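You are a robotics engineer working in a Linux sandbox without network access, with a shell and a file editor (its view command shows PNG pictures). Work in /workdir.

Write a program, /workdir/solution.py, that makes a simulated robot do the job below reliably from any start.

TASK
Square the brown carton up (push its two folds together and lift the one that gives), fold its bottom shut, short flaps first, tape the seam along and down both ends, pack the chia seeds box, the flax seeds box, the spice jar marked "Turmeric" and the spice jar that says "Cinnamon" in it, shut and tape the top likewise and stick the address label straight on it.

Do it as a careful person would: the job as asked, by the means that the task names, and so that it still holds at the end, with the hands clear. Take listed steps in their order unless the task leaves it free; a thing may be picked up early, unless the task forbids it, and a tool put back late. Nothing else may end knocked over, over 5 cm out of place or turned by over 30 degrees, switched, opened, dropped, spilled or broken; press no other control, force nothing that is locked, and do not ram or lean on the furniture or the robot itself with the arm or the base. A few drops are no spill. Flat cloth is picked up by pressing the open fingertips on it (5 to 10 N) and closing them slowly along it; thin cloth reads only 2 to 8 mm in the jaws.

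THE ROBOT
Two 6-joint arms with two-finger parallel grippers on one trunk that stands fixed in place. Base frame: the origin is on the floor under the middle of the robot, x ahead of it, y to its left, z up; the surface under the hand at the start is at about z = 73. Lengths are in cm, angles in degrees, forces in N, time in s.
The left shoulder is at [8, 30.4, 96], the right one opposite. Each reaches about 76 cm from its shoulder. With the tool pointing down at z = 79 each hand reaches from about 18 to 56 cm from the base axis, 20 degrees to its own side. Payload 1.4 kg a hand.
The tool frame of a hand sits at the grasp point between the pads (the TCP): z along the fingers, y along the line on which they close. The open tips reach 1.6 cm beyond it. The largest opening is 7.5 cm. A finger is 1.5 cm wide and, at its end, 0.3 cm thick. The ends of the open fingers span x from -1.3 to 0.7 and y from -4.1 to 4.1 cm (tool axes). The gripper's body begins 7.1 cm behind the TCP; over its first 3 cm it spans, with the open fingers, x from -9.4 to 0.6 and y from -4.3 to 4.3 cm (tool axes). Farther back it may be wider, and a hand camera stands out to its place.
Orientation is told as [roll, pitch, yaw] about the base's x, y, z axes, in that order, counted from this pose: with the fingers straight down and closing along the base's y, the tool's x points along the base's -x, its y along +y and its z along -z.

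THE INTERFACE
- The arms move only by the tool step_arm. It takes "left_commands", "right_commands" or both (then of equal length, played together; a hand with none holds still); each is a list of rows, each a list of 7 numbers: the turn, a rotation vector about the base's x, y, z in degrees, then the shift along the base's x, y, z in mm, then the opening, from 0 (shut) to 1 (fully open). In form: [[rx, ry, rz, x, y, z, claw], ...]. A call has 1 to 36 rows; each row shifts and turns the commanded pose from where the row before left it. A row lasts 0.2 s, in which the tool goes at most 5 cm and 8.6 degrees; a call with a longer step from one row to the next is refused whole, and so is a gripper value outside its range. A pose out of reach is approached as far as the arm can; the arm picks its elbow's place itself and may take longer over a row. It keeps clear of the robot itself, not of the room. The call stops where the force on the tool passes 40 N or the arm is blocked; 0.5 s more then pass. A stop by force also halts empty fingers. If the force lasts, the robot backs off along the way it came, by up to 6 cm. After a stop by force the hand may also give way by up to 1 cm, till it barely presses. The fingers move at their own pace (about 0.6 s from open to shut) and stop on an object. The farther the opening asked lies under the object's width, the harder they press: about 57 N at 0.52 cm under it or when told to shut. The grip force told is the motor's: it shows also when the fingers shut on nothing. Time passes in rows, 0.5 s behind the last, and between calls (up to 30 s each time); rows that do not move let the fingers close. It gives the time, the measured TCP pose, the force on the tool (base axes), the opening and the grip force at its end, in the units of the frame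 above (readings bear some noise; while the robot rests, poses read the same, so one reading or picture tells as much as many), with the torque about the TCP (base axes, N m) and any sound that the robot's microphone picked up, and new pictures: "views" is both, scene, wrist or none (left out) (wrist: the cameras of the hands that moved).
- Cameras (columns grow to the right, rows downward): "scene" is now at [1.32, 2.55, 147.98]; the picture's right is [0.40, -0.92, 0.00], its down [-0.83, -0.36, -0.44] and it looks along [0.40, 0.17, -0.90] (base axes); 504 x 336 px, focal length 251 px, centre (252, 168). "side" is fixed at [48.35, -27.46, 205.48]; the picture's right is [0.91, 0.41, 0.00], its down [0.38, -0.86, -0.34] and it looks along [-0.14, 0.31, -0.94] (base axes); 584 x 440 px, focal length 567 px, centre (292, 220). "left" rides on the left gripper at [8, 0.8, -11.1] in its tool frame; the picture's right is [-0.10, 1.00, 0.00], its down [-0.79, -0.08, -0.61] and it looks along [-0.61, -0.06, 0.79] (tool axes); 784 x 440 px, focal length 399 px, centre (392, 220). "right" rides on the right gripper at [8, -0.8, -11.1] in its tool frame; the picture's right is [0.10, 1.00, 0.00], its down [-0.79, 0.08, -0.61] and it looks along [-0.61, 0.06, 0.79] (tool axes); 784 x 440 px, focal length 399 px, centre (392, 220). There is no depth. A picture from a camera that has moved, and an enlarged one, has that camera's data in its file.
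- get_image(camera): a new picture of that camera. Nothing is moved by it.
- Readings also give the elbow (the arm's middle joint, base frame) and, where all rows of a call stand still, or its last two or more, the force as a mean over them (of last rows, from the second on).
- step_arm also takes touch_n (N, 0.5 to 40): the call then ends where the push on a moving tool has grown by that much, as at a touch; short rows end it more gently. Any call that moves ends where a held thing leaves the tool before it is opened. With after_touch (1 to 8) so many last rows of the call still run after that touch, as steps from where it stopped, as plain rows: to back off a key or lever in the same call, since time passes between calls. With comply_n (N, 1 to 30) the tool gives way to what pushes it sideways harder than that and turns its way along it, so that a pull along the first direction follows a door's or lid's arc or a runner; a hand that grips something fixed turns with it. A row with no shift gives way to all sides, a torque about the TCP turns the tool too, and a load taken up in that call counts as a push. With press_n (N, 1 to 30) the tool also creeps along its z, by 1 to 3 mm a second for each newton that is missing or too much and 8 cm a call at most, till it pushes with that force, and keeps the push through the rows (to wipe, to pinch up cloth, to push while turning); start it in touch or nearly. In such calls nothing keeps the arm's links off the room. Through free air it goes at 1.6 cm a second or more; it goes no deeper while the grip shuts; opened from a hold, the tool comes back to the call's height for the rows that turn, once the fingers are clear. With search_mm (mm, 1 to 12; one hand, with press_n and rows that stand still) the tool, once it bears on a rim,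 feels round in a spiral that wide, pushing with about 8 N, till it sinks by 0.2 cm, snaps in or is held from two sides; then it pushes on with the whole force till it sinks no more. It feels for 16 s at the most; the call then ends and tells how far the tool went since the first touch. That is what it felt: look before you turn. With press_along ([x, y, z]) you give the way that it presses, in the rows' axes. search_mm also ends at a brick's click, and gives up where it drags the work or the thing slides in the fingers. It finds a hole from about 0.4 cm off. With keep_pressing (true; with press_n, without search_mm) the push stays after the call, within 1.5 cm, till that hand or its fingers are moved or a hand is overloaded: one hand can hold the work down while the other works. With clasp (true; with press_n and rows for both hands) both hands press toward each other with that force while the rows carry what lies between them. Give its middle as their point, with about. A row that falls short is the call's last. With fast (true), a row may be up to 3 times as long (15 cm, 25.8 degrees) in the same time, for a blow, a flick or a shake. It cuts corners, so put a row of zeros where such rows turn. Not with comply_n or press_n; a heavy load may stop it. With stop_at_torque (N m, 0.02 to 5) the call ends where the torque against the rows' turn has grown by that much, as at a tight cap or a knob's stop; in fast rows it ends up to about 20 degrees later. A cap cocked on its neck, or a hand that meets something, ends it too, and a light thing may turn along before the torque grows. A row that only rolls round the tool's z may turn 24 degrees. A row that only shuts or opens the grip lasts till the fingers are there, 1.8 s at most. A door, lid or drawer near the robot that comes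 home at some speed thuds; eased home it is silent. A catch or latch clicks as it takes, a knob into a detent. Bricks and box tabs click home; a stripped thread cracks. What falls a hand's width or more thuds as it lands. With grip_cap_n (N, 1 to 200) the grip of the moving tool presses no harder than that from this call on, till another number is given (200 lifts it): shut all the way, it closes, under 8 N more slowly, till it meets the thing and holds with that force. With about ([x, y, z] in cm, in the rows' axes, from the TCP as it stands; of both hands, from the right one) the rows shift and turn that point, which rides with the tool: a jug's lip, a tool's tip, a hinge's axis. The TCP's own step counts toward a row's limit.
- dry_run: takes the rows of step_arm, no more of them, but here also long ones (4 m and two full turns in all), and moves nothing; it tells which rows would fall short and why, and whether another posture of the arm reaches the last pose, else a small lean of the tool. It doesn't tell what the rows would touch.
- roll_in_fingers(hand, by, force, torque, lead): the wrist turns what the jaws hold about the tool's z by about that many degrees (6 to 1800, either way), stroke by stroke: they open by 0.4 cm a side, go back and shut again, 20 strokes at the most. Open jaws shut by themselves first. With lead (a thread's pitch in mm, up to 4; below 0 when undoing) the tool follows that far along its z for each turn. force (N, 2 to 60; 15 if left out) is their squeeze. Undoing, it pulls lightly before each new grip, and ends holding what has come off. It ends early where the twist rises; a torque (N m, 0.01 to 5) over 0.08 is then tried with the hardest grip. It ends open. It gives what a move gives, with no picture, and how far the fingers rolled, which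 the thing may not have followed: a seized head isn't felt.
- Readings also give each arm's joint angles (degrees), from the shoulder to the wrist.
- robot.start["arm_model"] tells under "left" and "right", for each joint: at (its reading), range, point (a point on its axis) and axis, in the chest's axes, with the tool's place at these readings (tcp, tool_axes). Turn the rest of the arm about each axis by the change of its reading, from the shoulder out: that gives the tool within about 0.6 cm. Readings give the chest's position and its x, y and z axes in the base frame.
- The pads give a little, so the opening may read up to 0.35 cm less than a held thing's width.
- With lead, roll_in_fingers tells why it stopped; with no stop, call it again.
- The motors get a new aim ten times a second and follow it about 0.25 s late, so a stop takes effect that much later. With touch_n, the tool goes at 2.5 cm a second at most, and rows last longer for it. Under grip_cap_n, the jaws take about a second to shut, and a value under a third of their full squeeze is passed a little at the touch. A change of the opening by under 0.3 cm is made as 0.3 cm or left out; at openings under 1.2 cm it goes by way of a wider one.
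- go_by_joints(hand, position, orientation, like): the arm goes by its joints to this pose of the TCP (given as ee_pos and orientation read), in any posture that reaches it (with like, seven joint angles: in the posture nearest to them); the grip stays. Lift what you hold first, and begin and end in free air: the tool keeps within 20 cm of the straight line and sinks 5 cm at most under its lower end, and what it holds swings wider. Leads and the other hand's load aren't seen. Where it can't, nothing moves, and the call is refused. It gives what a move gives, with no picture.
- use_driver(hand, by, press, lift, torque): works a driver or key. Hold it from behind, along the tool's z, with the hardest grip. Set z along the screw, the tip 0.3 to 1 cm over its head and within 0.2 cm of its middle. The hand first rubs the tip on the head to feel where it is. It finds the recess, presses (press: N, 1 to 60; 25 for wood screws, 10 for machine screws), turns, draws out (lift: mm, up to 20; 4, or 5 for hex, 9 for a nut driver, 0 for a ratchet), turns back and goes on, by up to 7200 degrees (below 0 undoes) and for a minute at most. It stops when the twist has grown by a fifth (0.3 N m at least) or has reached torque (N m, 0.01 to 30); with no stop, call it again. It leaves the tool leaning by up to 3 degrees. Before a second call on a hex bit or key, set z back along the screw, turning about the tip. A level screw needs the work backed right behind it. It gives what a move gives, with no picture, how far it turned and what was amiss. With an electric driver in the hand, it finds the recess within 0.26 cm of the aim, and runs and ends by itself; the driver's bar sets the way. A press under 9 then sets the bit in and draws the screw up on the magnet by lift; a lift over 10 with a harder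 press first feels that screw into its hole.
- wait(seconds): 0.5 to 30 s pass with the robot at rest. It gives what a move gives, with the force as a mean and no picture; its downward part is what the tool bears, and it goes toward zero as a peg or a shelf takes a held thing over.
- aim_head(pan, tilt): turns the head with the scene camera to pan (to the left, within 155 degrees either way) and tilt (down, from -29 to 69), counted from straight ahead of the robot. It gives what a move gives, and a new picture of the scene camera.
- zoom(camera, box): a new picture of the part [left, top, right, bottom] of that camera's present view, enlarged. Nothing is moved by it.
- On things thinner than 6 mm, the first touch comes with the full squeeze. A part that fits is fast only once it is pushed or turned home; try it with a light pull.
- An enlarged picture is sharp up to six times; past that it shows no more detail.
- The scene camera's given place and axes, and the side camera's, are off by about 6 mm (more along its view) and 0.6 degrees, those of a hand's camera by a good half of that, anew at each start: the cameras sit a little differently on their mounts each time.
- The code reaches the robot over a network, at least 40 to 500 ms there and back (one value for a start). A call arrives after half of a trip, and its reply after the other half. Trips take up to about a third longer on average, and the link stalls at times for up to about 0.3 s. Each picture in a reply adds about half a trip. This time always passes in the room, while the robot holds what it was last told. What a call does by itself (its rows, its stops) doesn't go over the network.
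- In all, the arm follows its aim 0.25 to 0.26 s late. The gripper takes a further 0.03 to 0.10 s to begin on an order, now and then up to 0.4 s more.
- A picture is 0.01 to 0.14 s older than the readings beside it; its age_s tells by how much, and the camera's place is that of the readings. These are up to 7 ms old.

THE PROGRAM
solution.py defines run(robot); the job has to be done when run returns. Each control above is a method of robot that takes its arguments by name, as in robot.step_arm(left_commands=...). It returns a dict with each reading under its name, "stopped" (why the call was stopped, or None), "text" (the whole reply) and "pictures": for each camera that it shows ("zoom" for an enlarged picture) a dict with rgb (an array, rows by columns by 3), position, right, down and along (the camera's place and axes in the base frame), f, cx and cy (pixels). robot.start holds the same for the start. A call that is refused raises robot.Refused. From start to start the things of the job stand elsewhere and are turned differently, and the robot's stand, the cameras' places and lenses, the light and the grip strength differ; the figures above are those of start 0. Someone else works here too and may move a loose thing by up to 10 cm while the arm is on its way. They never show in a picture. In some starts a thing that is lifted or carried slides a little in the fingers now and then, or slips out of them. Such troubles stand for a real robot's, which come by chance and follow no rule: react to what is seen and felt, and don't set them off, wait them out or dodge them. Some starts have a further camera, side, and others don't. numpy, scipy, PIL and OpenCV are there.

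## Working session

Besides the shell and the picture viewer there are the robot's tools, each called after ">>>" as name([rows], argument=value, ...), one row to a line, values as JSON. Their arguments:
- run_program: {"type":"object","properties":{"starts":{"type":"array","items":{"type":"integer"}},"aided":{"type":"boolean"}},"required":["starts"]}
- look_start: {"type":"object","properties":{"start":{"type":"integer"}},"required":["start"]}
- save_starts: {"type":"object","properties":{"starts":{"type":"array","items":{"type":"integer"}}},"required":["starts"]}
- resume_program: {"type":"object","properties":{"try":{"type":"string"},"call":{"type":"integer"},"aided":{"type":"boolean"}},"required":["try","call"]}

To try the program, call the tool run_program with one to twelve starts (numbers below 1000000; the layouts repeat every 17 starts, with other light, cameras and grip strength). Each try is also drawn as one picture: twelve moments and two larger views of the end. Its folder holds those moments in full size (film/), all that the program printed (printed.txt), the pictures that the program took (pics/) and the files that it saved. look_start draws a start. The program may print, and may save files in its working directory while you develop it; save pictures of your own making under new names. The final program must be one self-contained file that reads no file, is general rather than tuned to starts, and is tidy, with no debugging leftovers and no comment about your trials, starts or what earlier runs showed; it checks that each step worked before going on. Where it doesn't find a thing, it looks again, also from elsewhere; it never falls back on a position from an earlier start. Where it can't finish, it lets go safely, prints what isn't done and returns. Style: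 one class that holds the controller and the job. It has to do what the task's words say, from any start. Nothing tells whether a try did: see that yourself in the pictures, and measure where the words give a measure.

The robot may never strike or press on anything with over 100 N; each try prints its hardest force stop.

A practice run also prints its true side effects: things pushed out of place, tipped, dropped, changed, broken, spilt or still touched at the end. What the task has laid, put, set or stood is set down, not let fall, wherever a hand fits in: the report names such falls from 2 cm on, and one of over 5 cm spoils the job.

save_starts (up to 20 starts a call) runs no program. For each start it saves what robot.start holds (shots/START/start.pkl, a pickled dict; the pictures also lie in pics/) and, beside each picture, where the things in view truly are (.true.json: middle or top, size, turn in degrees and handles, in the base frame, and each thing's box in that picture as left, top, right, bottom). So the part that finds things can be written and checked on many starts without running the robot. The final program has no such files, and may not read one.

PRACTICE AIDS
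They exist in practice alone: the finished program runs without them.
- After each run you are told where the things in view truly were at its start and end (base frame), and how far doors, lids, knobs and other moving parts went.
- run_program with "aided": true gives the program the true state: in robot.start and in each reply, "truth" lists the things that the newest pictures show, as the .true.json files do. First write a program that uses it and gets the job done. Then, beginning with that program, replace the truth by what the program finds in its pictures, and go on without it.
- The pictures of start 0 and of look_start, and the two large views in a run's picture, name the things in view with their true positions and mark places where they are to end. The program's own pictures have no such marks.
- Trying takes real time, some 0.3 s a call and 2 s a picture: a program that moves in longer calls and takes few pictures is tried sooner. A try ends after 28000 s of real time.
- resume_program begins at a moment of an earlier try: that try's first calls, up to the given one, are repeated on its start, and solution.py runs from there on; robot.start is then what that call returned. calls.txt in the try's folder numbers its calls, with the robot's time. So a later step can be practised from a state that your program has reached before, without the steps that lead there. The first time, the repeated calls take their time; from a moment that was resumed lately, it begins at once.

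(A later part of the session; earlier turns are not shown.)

```bash
cd /workdir && cat src/f_survey.py src/d_capture.py
```

```text
    # ------------------------------------------------------------ finding things

    def take_tone_of_wood(self, picture):
        image = top_view(picture, table_grid((24, -70), (72, 45), .5, TABLE))
        self.wood = np.nanmedian(image[abs(image[..., 1] - np.nanpercentile(image[..., 1], 30)) < .06], 0)

    def find_furniture(self, picture):
        """The trays, the table's near edge and the card that stands behind the goods."""
        points = table_grid((16, -80), (80, 60), .5, TABLE + .3)
        image = top_view(picture, points)
        paleness = self.paleness(image)
        wooden = cv2.morphologyEx((abs(paleness) < .35).astype(np.uint8), cv2.MORPH_OPEN, np.ones((3, 3)))
        self.table_edge = np.median(points[wooden.argmax(0), 0, 0][abs(points[0, :, 1] + 18) < 20])
        on_table = np.isfinite(paleness) & (points[..., 0] > self.table_edge)
        places = best_places(np.where(on_table, (abs(paleness - .1) > .45) - .5, -.3), points, TRAY_SIZE, 6, 1.5)
        fits = [fit_model([picture], tray_model, place, (1.5, 1.5, 4)) for place in places if 25 < place[0] < 64]
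        self.solids['trays'] = []
        for side in (1, -1):
            values, quality = max((fit for fit in fits if side * (fit[0][1] + 18) > 0), key=lambda f: f[1], default=(0, 0))
            if quality < .25:
                raise Trouble('did not find the trays')
            self.solids['trays'] += tray_model(values)[1]
        off_trays = np.min([box_distance(points, tray) for tray in self.solids['trays']], 0) > 1
        bright = (paleness > .7) & (image[..., 0] > self.wood[0] - .1) & off_trays & (abs(points[..., 1] - 12) < 18)
        bright = cv2.morphologyEx((bright & (points[..., 0] > 50)).astype(np.uint8), cv2.MORPH_OPEN, np.ones((3, 3)))
        foot = points[bright.argmax(0), np.arange(bright.shape[1])][bright.any(0)]
        self.solids['card'] = []
        if len(foot) > 20:
            half = len(foot) // 2
            steps = foot[half:2 * half] - foot[:half]
            slope = np.median(steps[:, 0] / steps[:, 1])
            frame = standing(np.median(foot[:, 0] - slope * foot[:, 1]), 0, -math.degrees(math.atan(slope)))
            self.solids['card'] = [box(frame, (-.5, foot[0, 1] - 3, 0), (25, 50, 30))]

    def find_flat_carton(self, picture):
        self.take_tone_of_wood(picture)
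        points = table_grid((18, -60), (76, 20), .4, TABLE + .8)
        paleness = self.paleness(top_view(picture, points))
        evidence = np.where(paleness > .65, -.1, paleness.clip(-.2, .4))
        guesses = [(x - WIDTH / 2 * cos(yaw - half_turn), y - WIDTH / 2 * sin(yaw - half_turn), yaw - half_turn)
                   for x, y, yaw in best_places(evidence, points, (LENGTH + WIDTH, HEIGHT + 2 * FLAP), 2)
                   for half_turn in (0, 180)]
        values, quality = fit_best([picture], lambda v: outline(carton_solids(lying_carton(*v, 2))), guesses,
                                   (1, 1, 4), keep=2)
        if quality < .2:
            raise Trouble('did not find the carton')
        self.carton = lying_carton(*values, 2)

    def find_gun(self, picture):
        points = table_grid((18, -80), (76, -20), .4, GUN_LEVEL)
        orange = np.interp(self.paleness(top_view(picture, points)), (-1, -.4), (1, 0)).astype(np.float32)
        (x, y, _), = best_places(orange, points, (11, 11), 1, yaws=[0])
        guesses = [(*(x, y) - apply(turn(Z, yaw), ROLL)[:2], yaw) for yaw in range(-60, 61, 12)]
        values, quality = fit_best([picture], lying_gun_model, guesses, (1.5, 1.5, 5))
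        if quality < .35:
            raise Trouble('did not find the tape gun')
        self.things['tape gun'] = values
        self.solids['tape gun'] = gun_solids(standing(*values, GUN_LEVEL))

    def floor_at(self, x, y):
        """The level on which things stand at these places."""
        points = np.stack(np.broadcast_arrays(x, y, TRAY_FLOOR), -1)
        return np.where(box_distance(points.reshape(-1, 3), self.solids['trays'][0]) < 0, TRAY_FLOOR, TABLE).reshape(np.shape(x))

    def place_of(self, name):
        """A frame in the middle of a thing's foot."""
        x, y, yaw = self.things[name]
        return standing(x, y, yaw, self.floor_at(x, y))

    def model_of(self, name, near, size=None):
        floor = self.floor_at(*near[:2])
        return lambda values: THINGS[name][1](values, floor, size or self.sizes[name])

    def note_thing(self, name, values):
        self.things[name] = values
        self.solids[name] = (self.model_of(name, values)(values)[1] if name == 'label'
                             else [slab(self.place_of(name), self.sizes[name])])

    def match_thing(self, name, size, picture):
        """The best few fits of a thing around the goods' tray and around where it was last, each as quality and values."""
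        tray, level = self.solids['trays'][0], TRAY_FLOOR + size[2]
        middle = tray[0][:2, 3]
        last = self.things.get(name, middle)[:2]
        points = table_grid(np.minimum(middle - 28, last - 11), np.maximum(middle + 28, last + 11), .5, level)
        off_tray = box_distance(points * (1, 1, 0) + TABLE * Z, tray)
        image = cv2.GaussianBlur(top_view(picture, points), (0, 0), 1.4)
        bare_tray = (off_tray < .1) & (abs(self.paleness(image) - 1) < .3)
        if not bare_tray.any():
            return []
        washed_out = np.outer([1, .8, .6], THINGS[name][0])[:, None, None] + np.median(image[bare_tray], 0)
        likeness = -.5 * np.nan_to_num(np.linalg.norm((image - washed_out) * (.4, 1, 2), axis=-1).min(0), nan=1)
        near = np.linalg.norm(points[..., :2] - last, axis=-1) < 11
        likeness[~near & ((off_tray > 6) | fallen(size))] = -1
        if name in self.dropped:
            likeness[near] = np.maximum(likeness[near], -.12)
        for solid in picture['solids'] + [box(self.carton['frame'], (-10, -7, -12), (10, 7, 12))] * bool(self.carton['skew'] > 50):
            likeness[box_distance(points - Z, solid) < 1] = -1
        points, likeness = points[likeness > -.3], likeness[likeness > -.3]
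        if not len(points):
            return []
        period = 180 if size in PACKET_SIZES else 15 if size == JAR_SIZES[0] else 360
        yaws, model, found = np.arange(0, period, 15), self.model_of(name, middle, size), []
        scores = likeness + [scan(dict(picture, solids=[]), model, np.r_[middle, yaw], points - (*middle, level)) for yaw in yaws]
        for _ in range(7):
            k, i = np.unravel_index(scores.argmax(), scores.shape)
            scores[abs(wrap(yaws - yaws[k], period))[:, None] + 20 * np.linalg.norm(points - points[i], axis=1) < 45] = -9
            values, quality = fit_model([picture], self.model_of(name, points[i], size), (*points[i, :2], yaws[k]),
                                        (.6, .6, 8), (.3, .15, .08))
            found.append((quality + likeness[i] - .04 * fallen(size), values))
        return found

    def find_thing(self, name, picture):
        """Looks for the label or for one of the goods, which may show any of its faces if it has been dropped."""
        others = [solid for other in (*THINGS, 'card') if other != name for solid in self.solids.get(other, [])]
        picture = dict(picture, solids=others)
        if self.sizes[name] in PACKET_SIZES:
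            frame, half = self.solids['trays'][0]
            outer, inner = (silhouette(picture, [(frame, half + (margin, margin, 0))]) for margin in (.5, -1))
            explained = (silhouette(picture, others) | outer & ~inner).astype(np.float32)
            picture.update(explained=cv2.dilate(explained, np.ones((5, 5))), fields={})
        sizes = self.dropped.get(name, [self.sizes[name]])
        quality, values, size = max(((*fit, size) for size in sizes for fit in self.match_thing(name, size, picture)),
                                    key=lambda fit: fit[0], default=(0, None, None))
        self.note('found', name, quality, values, size)
        if quality < (.17 if name in self.dropped else .1):
            raise Trouble('did not find the ' + name)
        self.sizes[name] = size
        self.note_thing(name, values)

    def survey(self):
        """Looks the table over, calibrates cameras and arms, and finds everything."""
        self.head = self.call('aim_head', pan=-5, tilt=63)['pictures']['scene']
        self.park()
        reference = self.overview()
        self.search(self.find_flat_carton, reference, WORK_SPOT)
        views = self.hand_views('left', WORK_SPOT) + self.hand_views('right', WORK_SPOT)
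        self.calibrate(reference, views)
        self.find_all(seen_from(reference, camera_pose(reference) @ self.head_error))
        self.solids['unknown'] = []
        self.calibrate(reference, views, self.touch_table('left') + self.touch_table('right'))
        self.find_all(self.overview())

    def find_all(self, picture):
        self.search(self.find_flat_carton, picture, WORK_SPOT)
        self.find_furniture(picture)
        self.search(self.find_gun, picture, self.solids['trays'][1][0][:3, 3])
        self.find_things(THINGS, picture)

    def find_things(self, names, picture):
        for name in sorted(names, key=lambda name: name in self.dropped):
            self.search(lambda view: self.find_thing(name, view), picture, self.solids['trays'][0][0][:3, 3])

    def look(self, points, scale=3):
        """A picture of the points from the head that knows what hides them."""
        balls = [self.balls(hand, self.hand_angles(hand), self.width(hand)) for hand in SIDE]
        return dict(self.photo(points, scale), balls=tuple(np.concatenate(part) for part in zip(*balls)))

    def clear_view(self, points):
        """Takes the arms out of the head's sight of the points."""
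        for hand in SIDE:
            centres, radii = self.balls(hand)
            if hidden(self.head['position'], points, [], (centres, radii + 1.5)).any():
                self.park(hand)

    def for_carton(self, picture):
        """The picture with what else stands in it, its tape, and each pixel's likeness: 1 for card or tape, -1 for table.

        Card is paler than the wood or, where warm sunlight gives it the wood's hue, much lighter.
        """
        others = [solid for name in (*THINGS, 'tape gun') for solid in self.solids[name]]
        image = cv2.GaussianBlur(tones(picture['rgb']), (0, 0), 1)
        lightness, paleness = image[..., 0], self.paleness(image)
        wooden = abs(paleness) < abs(paleness).min() + .1
        sunlit = np.maximum(lightness - np.median(lightness[wooden]) - .1, 0) * (abs(paleness) < .3)
        hue = np.maximum(paleness, np.minimum(paleness + .8 * sunlit, .4))
        likeness = np.interp(hue, (-.8, -.55, -.4, .07, .18, .62, .8), (1, 0, -1, -1, 1, 1, -.1))
        likeness *= np.interp(lightness - np.median(lightness), (-1, -.5), (0, 1))
        likeness = cv2.morphologyEx(likeness.astype(np.float32), cv2.MORPH_OPEN, np.ones((4, 4)))
        off_table = box(np.eye(4), (10, -90, TABLE - .1), (self.table_edge + .5, 60, TABLE))
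        likeness *= uncovered(picture) * ~silhouette(picture, [off_table, *others])
        tape = (paleness < -.6) & (likeness > 0)
        return dict(picture, solids=others, likeness=likeness, tape=tape.astype(np.float32))

    @staticmethod
    def fit_carton(picture, carton, reach=2., turned=4., skew=3., flaps=0.):
        """Corrects a state's pose, skew and upper flaps, which may be off by so much. Returns how well it fits, and it."""
        def changed(values):
            return dict(moved(carton, (*values[:2], 0), values[2]), skew=carton['skew'] + values[3],
                        upper=carton['upper'] + values[4:])

        def model(values):
            return outline(carton_solids(changed(values)))

        steps = np.arange(-2 * reach, 2 * reach + .1, .6)
        offsets = np.column_stack(grid(steps, steps, [0]))
        guesses = []
        for yaw in np.linspace(-2, 2, 2 * int(turned / 2) + 1) * turned:
            scores = scan(picture, model, np.r_[0, 0, yaw, np.zeros(5)], offsets)
            guess = np.r_[offsets[scores.argmax(), :2], yaw, np.zeros(5)]
            guesses.append((scores.max() + overlap(picture, model(guess)[1]) / 2, guess))
        guesses = [guess for _, guess in sorted(guesses, key=lambda guess: -guess[0])[:3]] + [np.zeros(8)]
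        spread = np.r_[.8, .8, 3, np.r_[skew, np.broadcast_to(flaps, 4)] * (not carton.get('taped'))] + .01
        values, _ = fit_best([picture], model, guesses, spread, keep=2)
        doubt = 0
        for wall in () if carton.get('taped') else (uppermost(carton),) if lying(carton) else (NEAR, FAR):
            angle = flute_angle(picture, changed(values), wall)
            if angle is not None and (angle < -12 or not lying(carton)):
                values[4 + wall], spread[4 + wall] = angle - carton['upper'][wall], .01
            elif not lying(carton) and changed(values)['upper'][wall] < 65:
                doubt += .08
        values, quality = fit_model([picture], model, values, spread / 8, (.08,))
        return quality + carton_overlap(picture, changed(values)) - doubt, changed(values)

    def find_carton(self, *states):
        """Searches the table for the carton, which is in one of some states or in a variant of them."""
        self.park()
        picture = self.for_carton(self.look(corners(box(np.eye(4), (18, -46, TABLE), (72, 16, TABLE + 20)))))
        coarse, guesses = shrunk(picture, 3), []
        for state in itertools.chain(*map(variants, states)):
            state = moved(state, (WORK_SPOT - state['frame'][:3, 3]) * (1, 1, 0))
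            state = moved(state, slide_over(coarse, carton_solids(state)))
            turns = [moved(state, yaw=yaw) for yaw in range(-90, 90, 10)]
            turns = [moved(turned, slide_over(coarse, carton_solids(turned))) for turned in turns]
            guesses += sorted(((carton_overlap(coarse, turned), turned) for turned in turns), key=lambda guess: -guess[0])[:2]
        guesses = [states[0]] + [guess for _, guess in sorted(guesses, key=lambda guess: -guess[0])[:8]]
        fits = [self.fit_carton(picture, guess, .6, 2.5, 7 * (guess['lower'].min() < 80),
                                12 * (guess['upper'] < 85) * (not lying(guess))) for guess in guesses]
        quality, carton = max(fits, key=lambda fit: fit[0])
        self.note('SEARCH', quality, carton)
        if quality < .9 - max(self.whim - .12, 0):
            raise Trouble('lost sight of the carton')
        self.carton = carton

    def check_carton(self, *others, **spreads):
        """Measures the carton. If it is not as expected it is searched for, also in other states."""
        points = np.concatenate([corners(solid) for solid in carton_solids(self.carton)])
        self.clear_view(points)
        picture = self.for_carton(self.look(points + (points - points.mean(0)) * .25))
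        quality, carton = self.fit_carton(picture, self.carton, **spreads)
        self.note('m', quality, carton)
        if quality > (1.25 if lying(carton) else 1.04):
            self.carton = carton
        else:
            self.find_carton(self.carton, *others)

    def confirm(self, name, solids, model):
        """Makes sure, with the hands already near, that a thing has not been moved. Returns the picture and the fit."""
        picture = self.look(np.concatenate([corners(solid) for solid in solids]))
        picture['balls'] = picture['balls'][0], picture['balls'][1] + .3
        picture['solids'] = [solid for other in (*THINGS, 'tape gun') if other != name for solid in self.solids[other]]
        _, quality = fit_model([picture], lambda v: model(shift((*v, 0))), (0, 0), (.3, .3), (.18, .08))
        seen = edge_points(picture, model, np.eye(4), .08)[2]
        self.note('confirm', name, quality * (seen + 10) / (seen + 1e-9), int(seen))
        if seen > 60 and quality < .12 * seen / (seen + 10):
            raise Trouble(f'the {name} is no longer where it was')
        return picture, quality

    def confirm_carton(self):
        def model(change):
            return outline(carton_solids(dict(self.carton, frame=change @ self.carton['frame'])))

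        solids = carton_solids(self.carton)
        picture, quality = self.confirm('carton', solids, model)
        share = overlap(self.for_carton(picture), solids)
        self.note('overlap', share)
        if max(share, quality) < .35 - self.whim / 2:
            raise Trouble('the carton is no longer where it was')
    def photo(self, points, scale=3):
        """An enlarged picture of the head camera that shows the points, put together from tiles of equal exposure."""
        size = np.array(self.head['rgb'].shape[1::-1])
        tile, overlap = size // scale, 3
        pixels = project(self.head, points)
        low, high = np.clip(pixels.min(0), 0, size), np.clip(pixels.max(0), 0, size)
        counts = np.maximum(np.ceil((high - low - overlap) / (tile - overlap)), 1).astype(int)
        extent = np.minimum(counts * (tile - overlap) + overlap, size)
        origin = np.clip((low + high - extent) / 2, 0, size - extent).astype(int)
        image = np.full((*(extent[::-1] * scale), 3), np.nan, np.float32)
        for index in itertools.product(*map(range, counts)):
            corner = np.minimum(index * (tile - overlap), extent - tile)
            part = self.call('zoom', camera='scene', box=np.r_[origin + corner, origin + corner + tile].tolist())
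            part = cv2.resize(part['pictures']['zoom']['rgb'], tuple(tile * scale)).astype(np.float32)
            (left, top), (right, bottom) = corner * scale, (corner + tile) * scale
            window = image[top:bottom, left:right]
            shared = (window.max(-1) < 245) & (part.max(-1) < 245)
            window[:] = part * window[shared].sum(0) / part[shared].sum(0) if shared.sum() > 50 else part
        image *= min(1.6, 235 / np.percentile(image, 99.5))
        picture = dict(self.head, rgb=image.clip(0, 255).astype(np.uint8), f=self.head['f'] * scale,
                       cx=(self.head['cx'] - origin[0]) * scale, cy=(self.head['cy'] - origin[1]) * scale)
        return seen_from(picture, camera_pose(picture) @ self.head_error)

    def overview(self):
        return self.photo(corners(box(np.eye(4), (17, -78, TABLE), (72, 58, TABLE + 4))))

    def hand_picture(self, hand):
        """A picture from a hand's camera that knows where it was truly taken and what hides things in it."""
        picture = self.call('get_image', camera=hand)['pictures'][hand]
        frame = self.hand_pose(hand)
        centres, radii = hand_balls(self.width(hand))
        eye = frame @ self.mount_error[hand] @ np.linalg.inv(self.read_pose(hand)) @ camera_pose(picture)
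        return dict(seen_from(picture, eye), balls=(apply(frame, centres[:30]), radii[:30] + .25))

    def tour(self, hand, target, count):
        """Takes a hand through many different postures in which its camera sees the table around a point, pausing in each."""
        n = 6000
        along = unit(self.random.uniform((-.1, -1.2, -1), (1.3, 1.2, -1), (n, 3)))
        tips = target + self.random.uniform((-20, -16, 14), (8, 16, 27), (n, 3))
        frames = tool(along, self.random.normal(size=(n, 3)) * (1, 1, 0), tips)
        eye, gaze = apply(frames, (8, 0, -11)), frames[:, :3, :3] @ unit((-.45, 0, .9))
        spot = eye + gaze * ((TABLE - eye[:, 2]) / np.minimum(gaze[:, 2], -.1))[:, None]
        frames = frames[(gaze[:, 2] < -.68) & (np.linalg.norm(spot - target, axis=1) < 10) & (eye[:, 2] > 94)]
        angles, margin = self.solve(hand, frames)
        angles = angles[(margin > 8) & (angles[:, 1] > -35) & (angles[:, 2] < 145)]
        angles = angles[self.clearance(hand, angles, self.obstacles()) > 3.5]
        if not len(angles):
            raise Trouble(f'found no place from which the {hand} hand can look')
        chosen = [0]
        while len(chosen) < count:
            apart = np.linalg.norm((angles[:, None] - angles[chosen]) * (1, 1, 1, 1, 1, .5), axis=-1)
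            chosen.append(int(apart.min(1).argmax()))
        while chosen:
            nearest = min(chosen, key=lambda k: abs(angles[k] - self.aimed_angles(hand)).max())
            chosen.remove(nearest)
            self.travel(hand, self.pose_at(hand, angles[nearest]), FULL_OPENING, hold=2)
            yield
        self.park(hand)

    def hand_views(self, hand, target):
        return [dict(self.call('get_image', camera=hand)['pictures'][hand], hand=hand, read=self.read_pose(hand))
                for _ in self.tour(hand, target, 8)]

    def search(self, find, picture, target):
        """Finds a thing in the head's picture or, failing that, in pictures that a hand takes around a point."""
        try:
            return find(picture)
        except Trouble as error:
            trouble, wood = error, self.wood
        hand = 'left' if target[1] > -18 else 'right'
        for _ in () if self.load[hand] else self.tour(hand, target, 6):
            with contextlib.suppress(Trouble):
                picture = self.hand_picture(hand)
                self.take_tone_of_wood(picture)
                find(picture)
                trouble = None
                break
        self.wood = wood
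        self.park(hand)
        if trouble:
            raise trouble
```

```bash
cd /workdir && cat src/k_pack.py src/j_tape.py
```

```text
    # ------------------------------------------------------------ packing

    def check_thing(self, name, hand):
        """Looks at a thing with the head and with a hand close to it. Returns the shift from where it was thought to be."""
        known, size = self.things[name], self.sizes[name]
        others = self.obstacles([name, 'table', 'trays', 'robot', 'room'])
        pictures = [dict(picture, solids=others)
                    for picture in (self.hand_picture(hand), self.look(corners(self.solids[name][0])))]
        fits = {posture: fit_model(pictures, self.model_of(name, known, posture), known, (.6, .6, 4), (.4, .2, .1, .05))
                for posture in self.dropped.get(name, [size])}
        values, quality = fits[size]
        seen = sum(edge_points(picture, self.model_of(name, known), known, .05)[2] for picture in pictures)
        self.note('check', values - known, quality, seen, *[q for _, q in fits.values()] * (len(fits) > 1))
        best = max(fits, key=lambda posture: fits[posture][1])
        if fits[best][1] > max(quality + .03, .25):
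            self.dropped[name] = [best]
            raise Trouble(f'the {name} rests on another side')
        if seen > 12 and quality < (.12 if fallen(size) else .2) * seen / (seen + 10):
            raise Trouble(f'the {name} is no longer where it was')
        return np.r_[(values - known)[:2], 0] * (seen > 12)

    def goods_takes(self, hand, name, grip, place):
        """Rows of poses that come down on one of the goods at a place, one for each way round. Also their ratings and turns."""
        turns = np.arange(0, 360, 15 if self.sizes[name] == JAR_SIZES[0] else 180)
        takes = shift(np.outer([7, 4.4, 0], Z)) @ (place @ turn(Z, turns) @ grip)[:, None]
        return takes, self.rate(hand, takes, self.obstacles([name]), opening=jaws_for(self.sizes[name]), other=()), turns

    def goods_plan(self, hand, name, grip, lowered, obstacles, cost):
        """How a hand takes one of the goods with a grip and lowers it through one of some rows of poses."""
        size = self.sizes[name]
        takes, taking, turns = self.goods_takes(hand, name, grip, self.place_of(name))
        self.load[hand] = goods_load(size, grip)
        lowering = self.rate(hand, lowered @ grip, obstacles, opening=max(4.6, size[1] + .5), other=())
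        self.load[hand] = None
        lowering = np.minimum(lowering, self.rate(hand, lowered[:, -1:] @ grip, self.solids['table'] + self.solids['trays'], other=()))
        upside_down = turns / 400 * (size == JAR_SIZES[1])
        first = np.argmax(taking - abs(self.solve(hand, takes[:, -1])[0][:, 5]) / 500 - upside_down)
        last = np.argmax(lowering - cost)
        return {'rating': min(taking[first], lowering[last]), 'hand': hand, 'grip': grip, 'take': takes[first],
                'lowering': lowering[last], 'lowered': lowered[last], 'cost': cost[last] + upside_down[first]}

    def packing_plans(self, name):
        """Ways to stand one of the goods in its place in the carton. Over the flaps it may be tilted for more reach.

        On a second try the last jar swings in from the end wall, which clears its place should the other have fallen.
        """
        jar, swings = name in JARS, [0, 10, 13] if self.whim and name == JARS[-1] else [0]
        heading, inset, tilt, swing = grid([-90, -80, -102, -115] if jar else [-90], [0, .25], [0, 15, 28, 40], swings)
        along, across = PLACES[name]
        places = carton_top(self.carton) @ standing(along - np.sign(along) * inset, across, heading, -HEIGHT)
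        lifts, shares = np.array([HEIGHT + FLAP + 1.2, 13, 9, 5, 2.5, 0]), np.array([1, .85, .65, .45, .28, .12])
        swung = turn(self.carton['frame'][:3, 1], np.outer(swing, [0, .5, 1, 1, 1, 0]), 14 * Z) @ pose(places[:, None, :3, :3])
        obstacles = self.obstacles(['table', name] + [('lower', wall) for wall in range(4)])
        plans = []
        for hand, side in SIDE.items():
            axis = np.cross(unit((places[0, :3, 3] - (6, 30 * side, 0)) * (1, 1, 0)), Z)
            lowered = shift(np.outer(lifts, Z) + places[:, None, :3, 3]) @ turn(axis, np.outer(tilt, shares), 6.5 * Z) @ swung
            plans += [self.goods_plan(hand, name, goods_grip(self.sizes[name], lean, offset), lowered, obstacles,
                                      tilt / 500 + inset / 2 - swing / 12 + abs(lean - 15) / 200 + offset**2 / 10)
                      for lean, offset in zip(*grid(np.arange(0, 41, 5), [0] if jar else [1.1, 1.5, 2]))]
        return plans

    def free_spots(self, name, hand):
        """Free spots near one of the goods that are handy for a hand: x, y, the heading from its shoulder, and a cost."""
        x, y = grid(np.arange(self.table_edge + 4, 60, 1.), np.arange(-25, 45, 1.))
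        points = np.column_stack([x, y, 0 * x + TABLE + 5])
        tray, half = self.solids['trays'][0]
        off_rim = abs(box_distance(points, (tray, half + 99 * Z)))
        room = np.min([box_distance(points, solid) for solid in self.obstacles(['table', 'trays', 'robot', name])], 0)
        offsets = points - (6, 30 * SIDE[hand], 0)
        radius, heading = np.hypot(*offsets.T[:2]), np.degrees(np.arctan2(offsets[:, 1], offsets[:, 0]))
        in_carton = np.linalg.norm(points - self.carton['frame'][:3, 3], axis=1) < 15
        cost = np.max([4 * radius - 182, radius - 38, 30 - radius], 0) + np.hypot(*(points - self.things[name]).T[:2]) / 3
        cost += 9 * (np.maximum(6 - room, 0) + np.maximum(4 - off_rim, 0) + 9 * in_carton)
        return np.column_stack([x, y, heading, cost / 50])[np.argsort(cost)[:36:3]]

    def standing_plans(self, name, spots, twists, grips):
        """Ways to stand one of the goods on one of some spots, turned by one of some twists, with one of some grips."""
        index, twist = grid(range(len(spots)), twists)
        x, y, heading, cost = spots[index].T
        frames = standing(x, y, heading + twist, self.floor_at(x, y)) @ np.linalg.inv(own_foot(self.sizes[name]))
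        lowered, obstacles = shift(np.outer([8, 2.5, 0], Z)) @ frames[:, None], self.obstacles(['table', 'trays', name])
        return [self.goods_plan(hand, name, goods_grip(self.sizes[name], lean, 0, side), lowered, obstacles,
                                cost + abs(lean - 15) / 200) for hand in SIDE for lean, side in grips]

    def stand_goods_up(self, name):
        """Stands one of the goods that has fallen over up again, and looks for it anew."""
        spots = np.vstack([self.free_spots(name, hand) for hand in SIDE])
        plans = self.standing_plans(name, spots, np.arange(0, 360, 30), list(zip(*grid([25, 35, 45, 55], [1, -1]))))
        plan = self.best_plan(f'stand the {name} up', plans)
        self.note('stand up', name, plan['hand'], plan['rating'], plan['take'][-1, :3, 2], plan['lowered'][-1, :3, 3])
        self.carry_goods(name, plan['hand'], plan['grip'], plan['take'], plan['lowered'])
        self.park()
        self.dropped[name] = THINGS[name][2]
        self.find_things([name], self.overview())
        if fallen(self.sizes[name]):
            raise Trouble(f'the {name} does not stand')

    def relay_plans(self, name, plans):
        """Ways to move one of the goods to a spot from which one of the plans for packing it can be carried out."""
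        plans = sorted(plans, key=lambda plan: -plan['lowering'])[:6]
        spots = self.free_spots(name, plans[0]['hand'])
        spots = spots if name in JARS else np.vstack([spots + (0, 0, twist, 0) for twist in (0, 15, -15)])
        for spot in spots:
            place = standing(*spot[:3], self.floor_at(*spot[:2]))
            spot[3] -= max(min(self.goods_takes(plan['hand'], name, plan['grip'], place)[1].max(), plan['lowering'], .45)
                           for plan in plans)
        twists = np.arange(0, 360, 15 if name in JARS else 180)
        return self.standing_plans(name, spots, twists, [(lean, 1) for lean in range(-45, 46, 15)])

    def pack(self, name):
        """Takes one of the goods and stands it in the carton, by way of a handier spot if need be."""
        if fallen(self.sizes[name]):
            self.stand_goods_up(name)
        for attempt in range(2):
            plans = self.packing_plans(name)
            direct = attempt or max(plan['rating'] for plan in plans) > .15
            plan = self.best_plan('pack the ' + name, plans if direct else self.relay_plans(name, plans))
            self.note(name, direct, plan['hand'], plan['rating'], plan['grip'][:3, 2], plan['lowered'][-1, :3, 3])
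            self.carry_goods(name, plan['hand'], plan['grip'], plan['take'], plan['lowered'])
            if direct:
                self.packed[name], self.solids[name] = np.linalg.inv(self.carton['frame']) @ plan['lowered'][-1], []
                self.check_packed(name, plan['hand'])
                self.settle_packet(name, plan)
                return

    def check_packed(self, name, hand):
        """Takes the hand away and measures the carton and, if the head can see it, the thing just put in."""
        self.park(hand)
        self.check_carton(skew=0, flaps=3)
        if name not in JARS:
            place = self.carton['frame'] @ self.packed[name]
            picture = dict(self.look(corners(slab(place, self.sizes[name]))), solids=carton_solids(self.carton))
            guesses = [(*apply(place, offset * X)[:2], yaw_of(place)) for offset in np.arange(-.8, 3, .8)]
            values, quality = fit_best([picture], lambda v: packet_model(v, place[2, 3], self.sizes[name]), guesses,
                                       (.5, .5, 4), blurs=(.35, .18, .08))
            self.note('packed', apply(np.linalg.inv(self.carton['frame']), np.r_[values[:2], 0])[:2], values[2] - yaw_of(place), quality)
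            if quality > .2:
                self.packed[name] = np.linalg.inv(self.carton['frame']) @ standing(*values, place[2, 3])

    def settle_packet(self, name, plan):
        """Slides a packet towards the far wall if it has come down so near that the jar in front of it would not fit."""
        hand, planned = plan['hand'], plan['lowered']
        for _ in range(2):
            short = PLACES[name][1] - self.packed[name][1, 3]
            if short < .4:
                return
            ahead = short * self.carton['frame'][:3, 1]
            moved_by = (self.carton['frame'] @ self.packed[name] - planned[-1])[:3, 3] * (1, 1, 0)
            way = shift(moved_by + .7 * ahead) @ planned @ plan['grip']
            self.travel(hand, way[0], 5.4, hold=1)
            correction = self.steer(hand, way, step=1.2)
            self.grip(hand, 0, hold=7, grip_cap_n=10)
            pushed = shift(ahead + .1 * Z) @ way[-1] @ correction
            self.move(hand, pushing(pushed, ahead / short), step=.4, hold=3)
            self.let_go(hand, pushed, way)
            self.packed[name] = shift(short * Y) @ self.packed[name]
            self.check_packed(name, hand)

    def carry_goods(self, name, hand, grip, take, lowered):
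        size, way = self.sizes[name], lowered @ grip
        self.park(OTHER[hand])
        self.travel(hand, take[1], jaws_for(size), hold=2)
        take = shift(self.check_thing(name, hand)) @ take
        self.steer(hand, [take[1], shift(1.3 * Z) @ take[2], take[2]])
        self.grip(hand, 0, hold=7, grip_cap_n=20 if name in JARS or fallen(size) else 16)
        self.note('width', self.width(hand), self.fingertip(hand) - apply(take[2], TIP * Z))
        if abs(self.width(hand) - size[1] + .1) > .5:
            raise Trouble('did not get hold of the ' + name)
        self.load[hand], self.solids[name] = dict(goods_load(size, grip), name=name, taken=take[2]), []
        self.move(hand, take[0], step=1.2, hold=0)
        self.travel(hand, way[0], hold=1)
        correction = self.steer(hand, [*way[:-1], shift(.9 * Z) @ way[-1]], step=1.2)
        self.move(hand, shift(-.2 * Z) @ way[-1] @ correction, step=.5, hold=2)
        self.note('down', self.fingertip(hand) - apply(way[-1], TIP * Z))
        self.load[hand], self.solids[name] = None, [slab(lowered[-1], size)]
        foot = lowered[-1] @ own_foot(size)
        self.things[name] = np.r_[foot[:2, 3], yaw_of(foot)]
        self.let_go(hand, way[-1] @ correction, way)

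    def let_go(self, hand, frame, way):
        """Opens a hand a little at a pose, lifts it straight off the thing and takes it back along the way it came."""
        self.move(hand, frame, opening=self.width(hand) + 1, hold=3)
        self.move(hand, shift(2.5 * Z) @ frame, step=.6)
        self.move(hand, *way[-3::-1][:3], hold=0)

    # ------------------------------------------------------------ taping

    def roller_way(self, path):
        """Waypoints for the gun. A row has the roller's place along the seam and over it, the tilt and the push."""
        along, over, tilt, push_along, push_up = np.array(path, float).T
        top, held = carton_top(self.carton), self.load['right']['frame']
        frames = (top @ shift(np.outer(along, X) + np.outer(over, Z)) @ turn(Y, tilt) @ pose(np.column_stack([-Z, X, -Y]))
                  @ shift(-ROLLER) @ np.linalg.inv(held))
        pushes = np.outer(push_along, top[:3, 0]) + np.outer(push_up, Z)
        return [pushing(frame, push, apply(held, ROLLER)) for frame, push in zip(frames, pushes)]

    def roller_place(self):
        """Where the roller is along the seam, across it and over it."""
        return apply(np.linalg.inv(carton_top(self.carton)) @ self.hand_pose('right') @ self.load['right']['frame'], ROLLER)

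    def gun_sweep(self, way):
        """The balls that the right arm and the gun pass through on a way."""
        centres, radii = self.along('right', np.array([frame for frame, _ in way]))
        return centres.reshape(-1, 3), np.tile(radii, len(way))

    def hold_long_flaps(self, other):
        """Presses both long flaps shut with the left fingers near the seam's left end. Returns their pose."""
        angles, openings = np.array([45, 60, 75, 90]), [7.5, 7.5, 6.8, 4.9, 3.8, 3.4]
        heights = np.r_[9, 6, 4.6 * cos(angles) + .1]
        lean, side = grid([35, 45, 55], [1, -1])
        grips = tool(np.outer(sin(lean), X) - np.outer(cos(lean), Z), -np.outer(side, X), np.zeros(3))
        aside = 3.2 * (sin(self.carton['upper'][NEAR]) - sin(self.carton['upper'][FAR]))
        tips = np.column_stack([np.full(6, -5), aside * np.array([1, 1, 1, .5, 0, 0]), heights])
        way = self.choose('hold the long flaps', 'left', carton_top(self.carton) @ shift(tips) @ grips[:, None],
                          self.obstacles(['carton']), abs(lean - 45) / 20, opening=np.array(openings), other=other)
        self.travel('left', way[0], FULL_OPENING, hold=0)
        self.move('left', way[1], step=1.2)
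        for frame, angle, opening in zip(way[2:], angles, openings[2:]):
            self.move('left', pushing(frame, -16 * sin(angle) * Z), opening=opening)
        picture = self.look(corners(slab(carton_top(self.carton), (LENGTH, WIDTH, FLAP))))
        if any(flute_angle(picture, self.carton, wall, .055) is not None for wall in (NEAR, FAR)):
            raise Trouble('the long flaps did not shut')
        self.carton, = self.with_flaps([90], NEAR, FAR)
        return way[-1]

    def hold_edge(self, gun_way):
        """Moves the left fingertips from the seam to the far edge of the carton's top, and presses there. Returns their pose."""
        place, lean, heading, roll = grid([-6, -2, 2, 6], [30, 45, 58], [-90, -65, -40, -15, 10], [0, 45, -45, 90, -90, 180])
        ahead = np.column_stack([cos(heading), sin(heading), 0 * heading])
        grips = tool(ahead * sin(lean)[:, None] - np.outer(cos(lean), Z), -ahead, np.outer(place, X) + (WIDTH / 2 - .9) * Y)
        ways = carton_top(self.carton) @ shift([(0, 0, 3.5), (0, 0, .3)]) @ (grips @ turn(Z, roll))[:, None]
        cost = abs(lean - 30) / 40 + abs(place) / 15 + abs(sin(roll)) / 5
        above, down = self.choose('steady the carton', 'left', ways, self.obstacles(), cost,
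                                  lambda k: {'left': [pushing(ways[k, 1], -16 * Z)] * len(gun_way) + [ways[k, 0]], 'right': gun_way},
                                  opening=0, tips=4, other=self.gun_sweep(gun_way))
        seam = self.aim['left'][0]
        self.move('left', seam, shift(3.5 * Z) @ seam)
        self.travel('left', above, 0, hold=0)
        self.move('left', down, pushing(down, -16 * Z), step=1)
        return down

    def roll_tape(self, path, backing=None, leeway=2.8, **options):
        """Leads the roller along a path, against the left hand's hold if given. Returns what was heard."""
        ways = {'right': self.roller_way(path)}
        if backing is not None:
            along = carton_top(self.carton)[:3, 0]
            ways['left'] = [pushing(backing, -16 * Z - .7 * row[3] * along) for row in path]
        self.heard = ''
        self.follow(ways, **{'step': .6, 'hold': 2, **options})
        self.note('roll', self.roller_place(), self.heard.replace('heard:', '')[:24])
        if np.linalg.norm(self.roller_place()[::2] - path[-1][:2]) > leeway:
            raise Trouble('the roller got stuck')
        return self.heard

    def tape_right_end(self, backing):
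        """Rolls up the right end wall and over its edge. Returns where along the seam it has felt that wall."""
        end, on = ROLLER_END, ROLLER_RADIUS
        for low in -4.1, -3.3:
            self.roll_tape([(end + 2, low, 5, 0, 0)], step=1.5)
            sounds = self.roll_tape([(end, low, 5, 0, 0), (end, low, 5, -5, 0)], backing, hold=3)
            wall = self.roller_place()[0] - .3
            sounds += self.roll_tape([(end, -.6, 5, -5, 0)], backing)
            wall = max(wall, self.roller_place()[0])
            clear = max(wall, end) + .7
            self.roll_tape([(wall, -.6, 5, 0, 0), (clear, -.6, 5, 0, 0)], backing, step=.8)
            if 'rip' in sounds and 'snap' not in sounds:
                break
        for inside in wall - 2.7, wall - 4:
            self.roll_tape([(clear, 2, 5, 0, 0), (inside, 2, 5, 0, 0), (inside, on - .7, 5, 0, 0)], step=.8)
            if self.roller_place()[0] < wall - 2:
                break
        self.roll_tape([(inside - 1, on, 5, 0, -6)])
        if self.roller_place()[2] < .1:
            raise Trouble('the roller slipped off the edge')
        return wall

    def tape_seam(self):
        """Runs tape up the right end wall, along the seam and down the left end wall, and cuts it there."""
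        end, on, low = ROLLER_END, ROLLER_RADIUS, -4.5
        start = [(end + 2, -4, 5, 0, 0), (end, -4, 5, -5, 0), (end + .7, 2, 5, 0, 0), (end - 3, on, 5, 0, -6)]
        along = [(1, on, 0, 0, -6), (-4, on, -20, 0, -6), (-7, on, -45, 0, -6), (-8.3, on, -58, 0, -5)]
        down = [(-end, -1.2, -58, 0, 0), (-end, -1.2, -58, 5, 0), (-end, low, -58, 5, 0)]
        cut = [(-end, low, tilt, 5, 0) for tilt in (-38, -31, -24, -17)]
        away = [(-end - 3, low + 1, -38, 0, 0), (-end - 3, 4, -38, 0, 0)]

        def over(beyond):
            return [(-8.5, 1.6, -58, 0, 0), (beyond, 1.6, -58, 0, 0), (beyond, -1.2, -58, 0, 0)]

        self.travel('right', self.roller_way([(end + 5.5, -3, 5, 0, 0)])[0][0], hold=3)
        self.measure_gun()
        backing = self.hold_long_flaps(self.gun_sweep(self.roller_way(start + along[:1])))
        beyond = min(self.tape_right_end(backing) - 2 * end - .4, -end - .6)
        self.roll_tape(along[:1])
        level = self.roller_place()[2]
        backing = self.hold_edge(self.roller_way(along + over(beyond - 1) + down + cut[:2] + away))
        self.roll_tape(along[1:], backing, leeway=5)
        if self.roller_place()[2] > level - 1.5:  # else it has rolled over the edge by itself
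            for farther in 0, 1:
                self.roll_tape(over(beyond - farther)[farther:], backing)
                if self.roller_place()[2] < level - .9:
                    break
            sunk = np.array([0, np.clip(self.roller_place()[2] - level + 2.1, 0, 1.2), 0, 0, 0])
            self.roll_tape(np.array([over(beyond - farther)[-1], *down[:2]]) - sunk, backing, hold=3)
        self.roll_tape(down[2:], backing)
        for row in cut:
            if 'snap' in self.roll_tape([row], backing):
                break
        self.roll_tape([(*row[:3], 0, 0), *away], backing, step=1.5, hold=0)
        self.move('left', backing, shift(4 * Z) @ backing, hold=0)
        self.park('left')

    def is_taped(self):
        """Whether the flaps lie shut and the seam and the end wall that the head sees show the colour of tape."""
        if self.carton['upper'][[NEAR, FAR]].min() < 78:
            return False
        top = carton_top(self.carton)
        self.clear_view(corners(slab(top, (LENGTH + 2, WIDTH, 0))))
        picture = self.look(corners(box(top, (-12, -8, -6), (12, 8, 0))), 4)

        def blueness(points):
            return tones(sample(picture['rgb'], project(picture, apply(top, points))[None])[0])[:, 1]

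        def strip(across):
            return blueness(np.column_stack(grid(np.linspace(-8, 8, 17), across, [-.3])))

        def tail(across):
            return blueness(np.column_stack(grid([-LENGTH / 2 - BOARD], across, np.linspace(-1.2, -3.6, 5))))

        self.note('tape', np.array([np.median(part(across)) for part in (strip, tail) for across in ([-.8, .8], [-5, 5])]))
        return all(np.mean(part([-.8, .8]) < np.median(part([-5, 5])) - .3) > .7 for part in (strip, tail))

    def tape_shut(self):
        """Tapes the seam, lays the gun down and looks whether the tape holds the flaps."""
        if not self.is_taped():
            self.shut_long_flaps()
            self.fetch_gun()
            self.tape_seam()
            self.lay_gun(self.gun_rest)
            self.check_carton(*self.with_flaps([42], NEAR, FAR), skew=0, flaps=(6, 0, 6, 0))
            if not self.is_taped():
                raise Trouble('the tape does not hold the seam')
        self.carton = dict(self.carton, upper=np.full(4, 90.), taped=True)
```

View /workdir/runs/136_start1065/film.png

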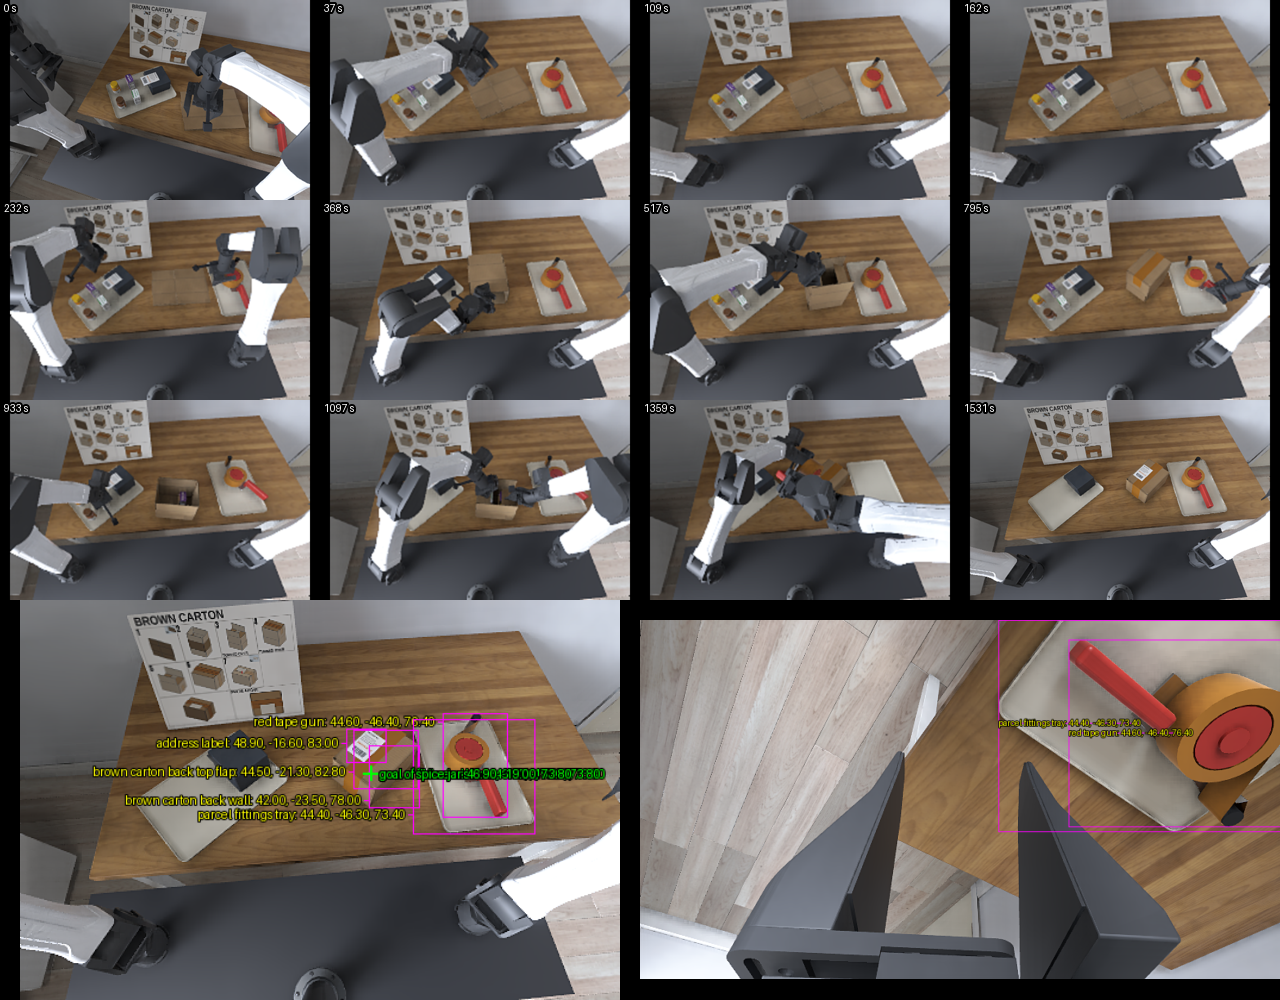

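```bash
cd /workdir && cat dev/wrap.py; cat from; ls runs/136_start1065 runs/136_start1065/film
```

```text
import pickle, base64, zlib, time, traceback
np.set_printoptions(precision=2, suppress=True, linewidth=170)
def pack(o):
    if isinstance(o, dict):
        return {k: (('png', cv2.imencode('.png', v)[1].tobytes()) if k == 'rgb' else pack(v)) for k, v in o.items()}
    return type(o)(pack(v) for v in o) if isinstance(o, (list, tuple)) else o
def unpack(o):
    if isinstance(o, dict):
        return {k: (cv2.imdecode(np.frombuffer(v[1], np.uint8), 1) if k == 'rgb' else unpack(v)) for k, v in o.items()}
    return type(o)(unpack(v) for v in o) if isinstance(o, (list, tuple)) else o
def keep(name, o): pickle.dump(pack(o), open(name + '.pkl', 'wb'))
def fetch(name): return unpack(pickle.load(open(name, 'rb')))
class Dev(CartonPacker):
    def __init__(s, robot):
        super().__init__(robot); s.n = 0; s.truth = robot.start.get('truth', []); s.t0 = time.time()
        if STATE:
            d = unpack(pickle.loads(base64.b64decode(STATE))); [d.pop(k, None) for k in ('reading', 'verbose', 'first', 'last')]; s.__dict__.update(d); s.solids.setdefault('unknown', [])
    def call(s, name, **a):
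        r = super().call(name, **a); s.n += 1
        if 'truth' in r: s.truth = r['truth']
        if name == 'step_arm' and (r['stopped'] or 'out of reach' in r['text']):
            print(f'[{s.n}] STOP', [l for l in r['text'].splitlines() if not l.startswith(('left_', 'right_', 'clock', 'chest', 'head'))])
            for h in SIDE:
                if h + '_commands' in a:
                    print('  ', h, 'now', r[h + '_joint angles'], 'F', r[h + '_contact_force'])
                    if s.verbose: print(np.c_[np.arange(1, len(s.sent[h]) + 1), inverse(h, s.sent[h])[0], inverse(h, s.sent[h])[1]].round(0))
        return r
    verbose = False
    def send(s, targets, options):
        s.sent = targets; return super().send(targets, options)
    def state(s):
        d = {k: v for k, v in s.__dict__.items() if k not in ('robot', 'truth', 't0', 'last_rate', 'sent') and not callable(v)}
        d['reading'] = {k: v for k, v in s.reading.items() if k not in ('pictures', 'truth')}
        if d['head']: d['head'] = dict(d['head'], rgb=0 * d['head']['rgb'])
        return d
    def mark(s, tag):
        keep(f'st_{s.n:04d}_{tag}', s.state()); print(f"[{s.n}] {tag} t={s.reading['clock']:.0f} real={time.time()-s.t0:.0f} cpu={time.process_time():.0f}")
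    def true(s, name): return [t for t in s.truth if t['name'] == name]
    def tell(s, tag='', look=True):
        if look and s.truth: s.call('get_image', camera='scene')
        print(f'[{s.n}]', tag, ' '.join((t['name'][13:].replace('bottom','B').replace('top','T').replace(' flap','').replace(' wall','W').replace(' ','')+'=%.0f'%t['now'] if 'now' in t else f"C={t['centre']} yaw {t['yaw']} tilt {t['tilt']}") for t in sorted(s.truth,key=lambda t:t['name']) if t['name'].startswith('brown') and 'inside' not in t['name'] and ('now' not in t or abs(t['now'])>1.5) and not t['name'].endswith(('back wall','left wall'))))
    def note(s, *a):
        if a[0] in ('m', 'SEARCH'): return s.mine(*a)
        if a[0] not in ('steer', 'probe', 'touch') or s.verbose: print('  ', *[('%.2f' % x if isinstance(x, float) else x) for x in a])
    def mine(s, tag='', q=0, c=None):
        c = c or s.carton; f = c['frame']
        print(f"  {tag} q={q:.2f} at {f[:3,3].round(1)} yaw {yaw_of(f):.1f} skew {c['skew']:.0f} up {c['upper'].round()}", end=' '); s.tell()
    def permitted(s, ways):
        r = super().permitted(ways)
        if not r: print('x', end='')
        return r
    def best(s, what, rating, cost=0, ways_of=None):
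        try: k = super().best(what, rating, cost, ways_of)
        except Trouble:
            if len(rating) == len(s.last_rate[-1]): s.why(2)
            raise
        if (s.verbose or rating[k] < -.05) and len(rating) == len(s.last_rate[-1]): print('  ' + what, f'ok {(rating>0).sum()}/{len(rating)}', end=''); s.why(pick=[k])
        return k
    first, last = 0, 99
    def steps(s):
        def wrapped(i, name, step):
            def go():
                try: step()
                except Exception as e:
                    isinstance(e, Trouble) or traceback.print_exc(file=__import__('sys').stdout)
                    print(f'[{s.n}] in', [f.name for f in traceback.extract_tb(e.__traceback__)[1:] if f.name != '<lambda>']); raise
                s.mark('%02d' % i + ''.join(w[:4] for w in name.split() if w not in ('the', 'carton')))
            return name, go
        return [wrapped(i, *st) for i, st in enumerate(super().steps()) if s.first <= i <= s.last]
    def snap(s, scale=3):
        s.photo(s.carton['frame'][None, :3, 3], scale)
    def rate(s, hand, candidates, obstacles, **options):
        r = super().rate(hand, candidates, obstacles, **options); s.last_rate = hand, candidates, obstacles, options, r; return r
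    def why(s, count=3, pick=None):
        hand, C, obstacles, options, r = s.last_rate
        for k in (np.argsort(-r)[:count] if pick is None else pick):
            a, m = s.solve(hand, C[k]); room = s.clearance(hand, a, obstacles, **options); i = room.argmin(); t = 2 * options.get('tips', 0)
            c, rad = s.balls(hand, a, options.get('opening')); d = np.array([(box_distance(c, o) - rad)[i, t:-2] for o in obstacles]); j, ball = np.unravel_index(d.argmin(), d.shape)
            f = obstacles[j][0]; f = f[i] if f.ndim == 3 else f
            print(f'  why {hand} #{k} {r[k]:.2f}: margin {m.min():.0f}@{m.argmin()} q={a[m.argmin()].round()} jump {abs(np.diff(a,axis=0)).max(initial=0):.0f} room {room.min():.1f}@{i} (solid {d.min():.1f} ball {ball+t}/{len(rad)} at {c[i,ball+t].round()} box {f[:3,3].round()} {obstacles[j][1].round(1)}) z={C[k][i][:3,2]} x={C[k][i][:3,0]}')
def peek(b, hand, target, direction, dist=20, **o):
    """dev: points the hand camera at target from a direction"""
    n = 3000; R = np.random.default_rng(1)
    d = unit(unit(direction) + R.normal(0, .15, (n, 3))); eye = target + d * dist
    cam = tool(-d, R.normal(size=(n, 3)), eye - TIP * d)
    F = cam @ turn(Y, 25) @ shift((-8, 0, 11.1))
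    r = b.rate(hand, F[:, None], b.obstacles())
    k = np.argmax(np.minimum(r, .8) + d @ unit(direction) * 5 - abs(b.solve(hand, F)[0] - b.aimed_angles(hand)).max(1) / 900)
    return b.travel(hand, F[k], hold=2, views='wrist')['pictures'][hand]
def full(b, tag):
    b.call('get_image', camera='scene')
    print(tag, ' '.join(t['name'][13:].replace('bottom','B').replace('top','T').replace(' flap','').replace(' wall','W').replace(' ','')+'=%.1f'%t['now'] if 'now' in t else f"C={t['centre']} yaw {t['yaw']}" for t in sorted(b.truth,key=lambda t:t['name']) if t['name'].startswith('brown') and 'inside' not in t['name']))
#!/bin/bash
# from RUN CALL FIRST LAST
cd /workdir; (echo "FIRST, LAST = $3, $4"; cat dev/from.py) > dev/_from.py; ./build dev/_from.py runs/$1/st_$(printf %04d $2)*
runs/136_start1065:
calls.txt
end.pkl
film
film.png
log.txt
pics
printed.txt
solution.py
st_0067_00looktablover.pkl
st_0120_01squaup.pkl
st_0135_02stanbottup.pkl
st_0178_03foldshorbottflap.pkl
st_0228_04foldlongbottflap.pkl
st_0293_05tapebott.pkl
st_0303_06tipover.pkl
st_0316_07stanupri.pkl
st_0339_08packchiaseedbox.pkl
st_0362_09packflaxseedbox.pkl
st_0384_10packturmjar.pkl
st_0406_11packcinnjar.pkl
st_0417_12foldshortopflap.pkl
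st_0466_13foldlongtopflap.pkl
st_0518_14tapetop.pkl
st_0554_15sticlabeon.pkl
st_0574_16puttapegunback.pkl
st_0574_17takehandaway.pkl

runs/136_start1065/film:
00_0s.png
01_37s.png
02_109s.png
03_162s.png
04_232s.png
05_368s.png
06_517s.png
07_795s.png
08_933s.png
09_1097s.png
10_1359s.png
11_1531s.png
```

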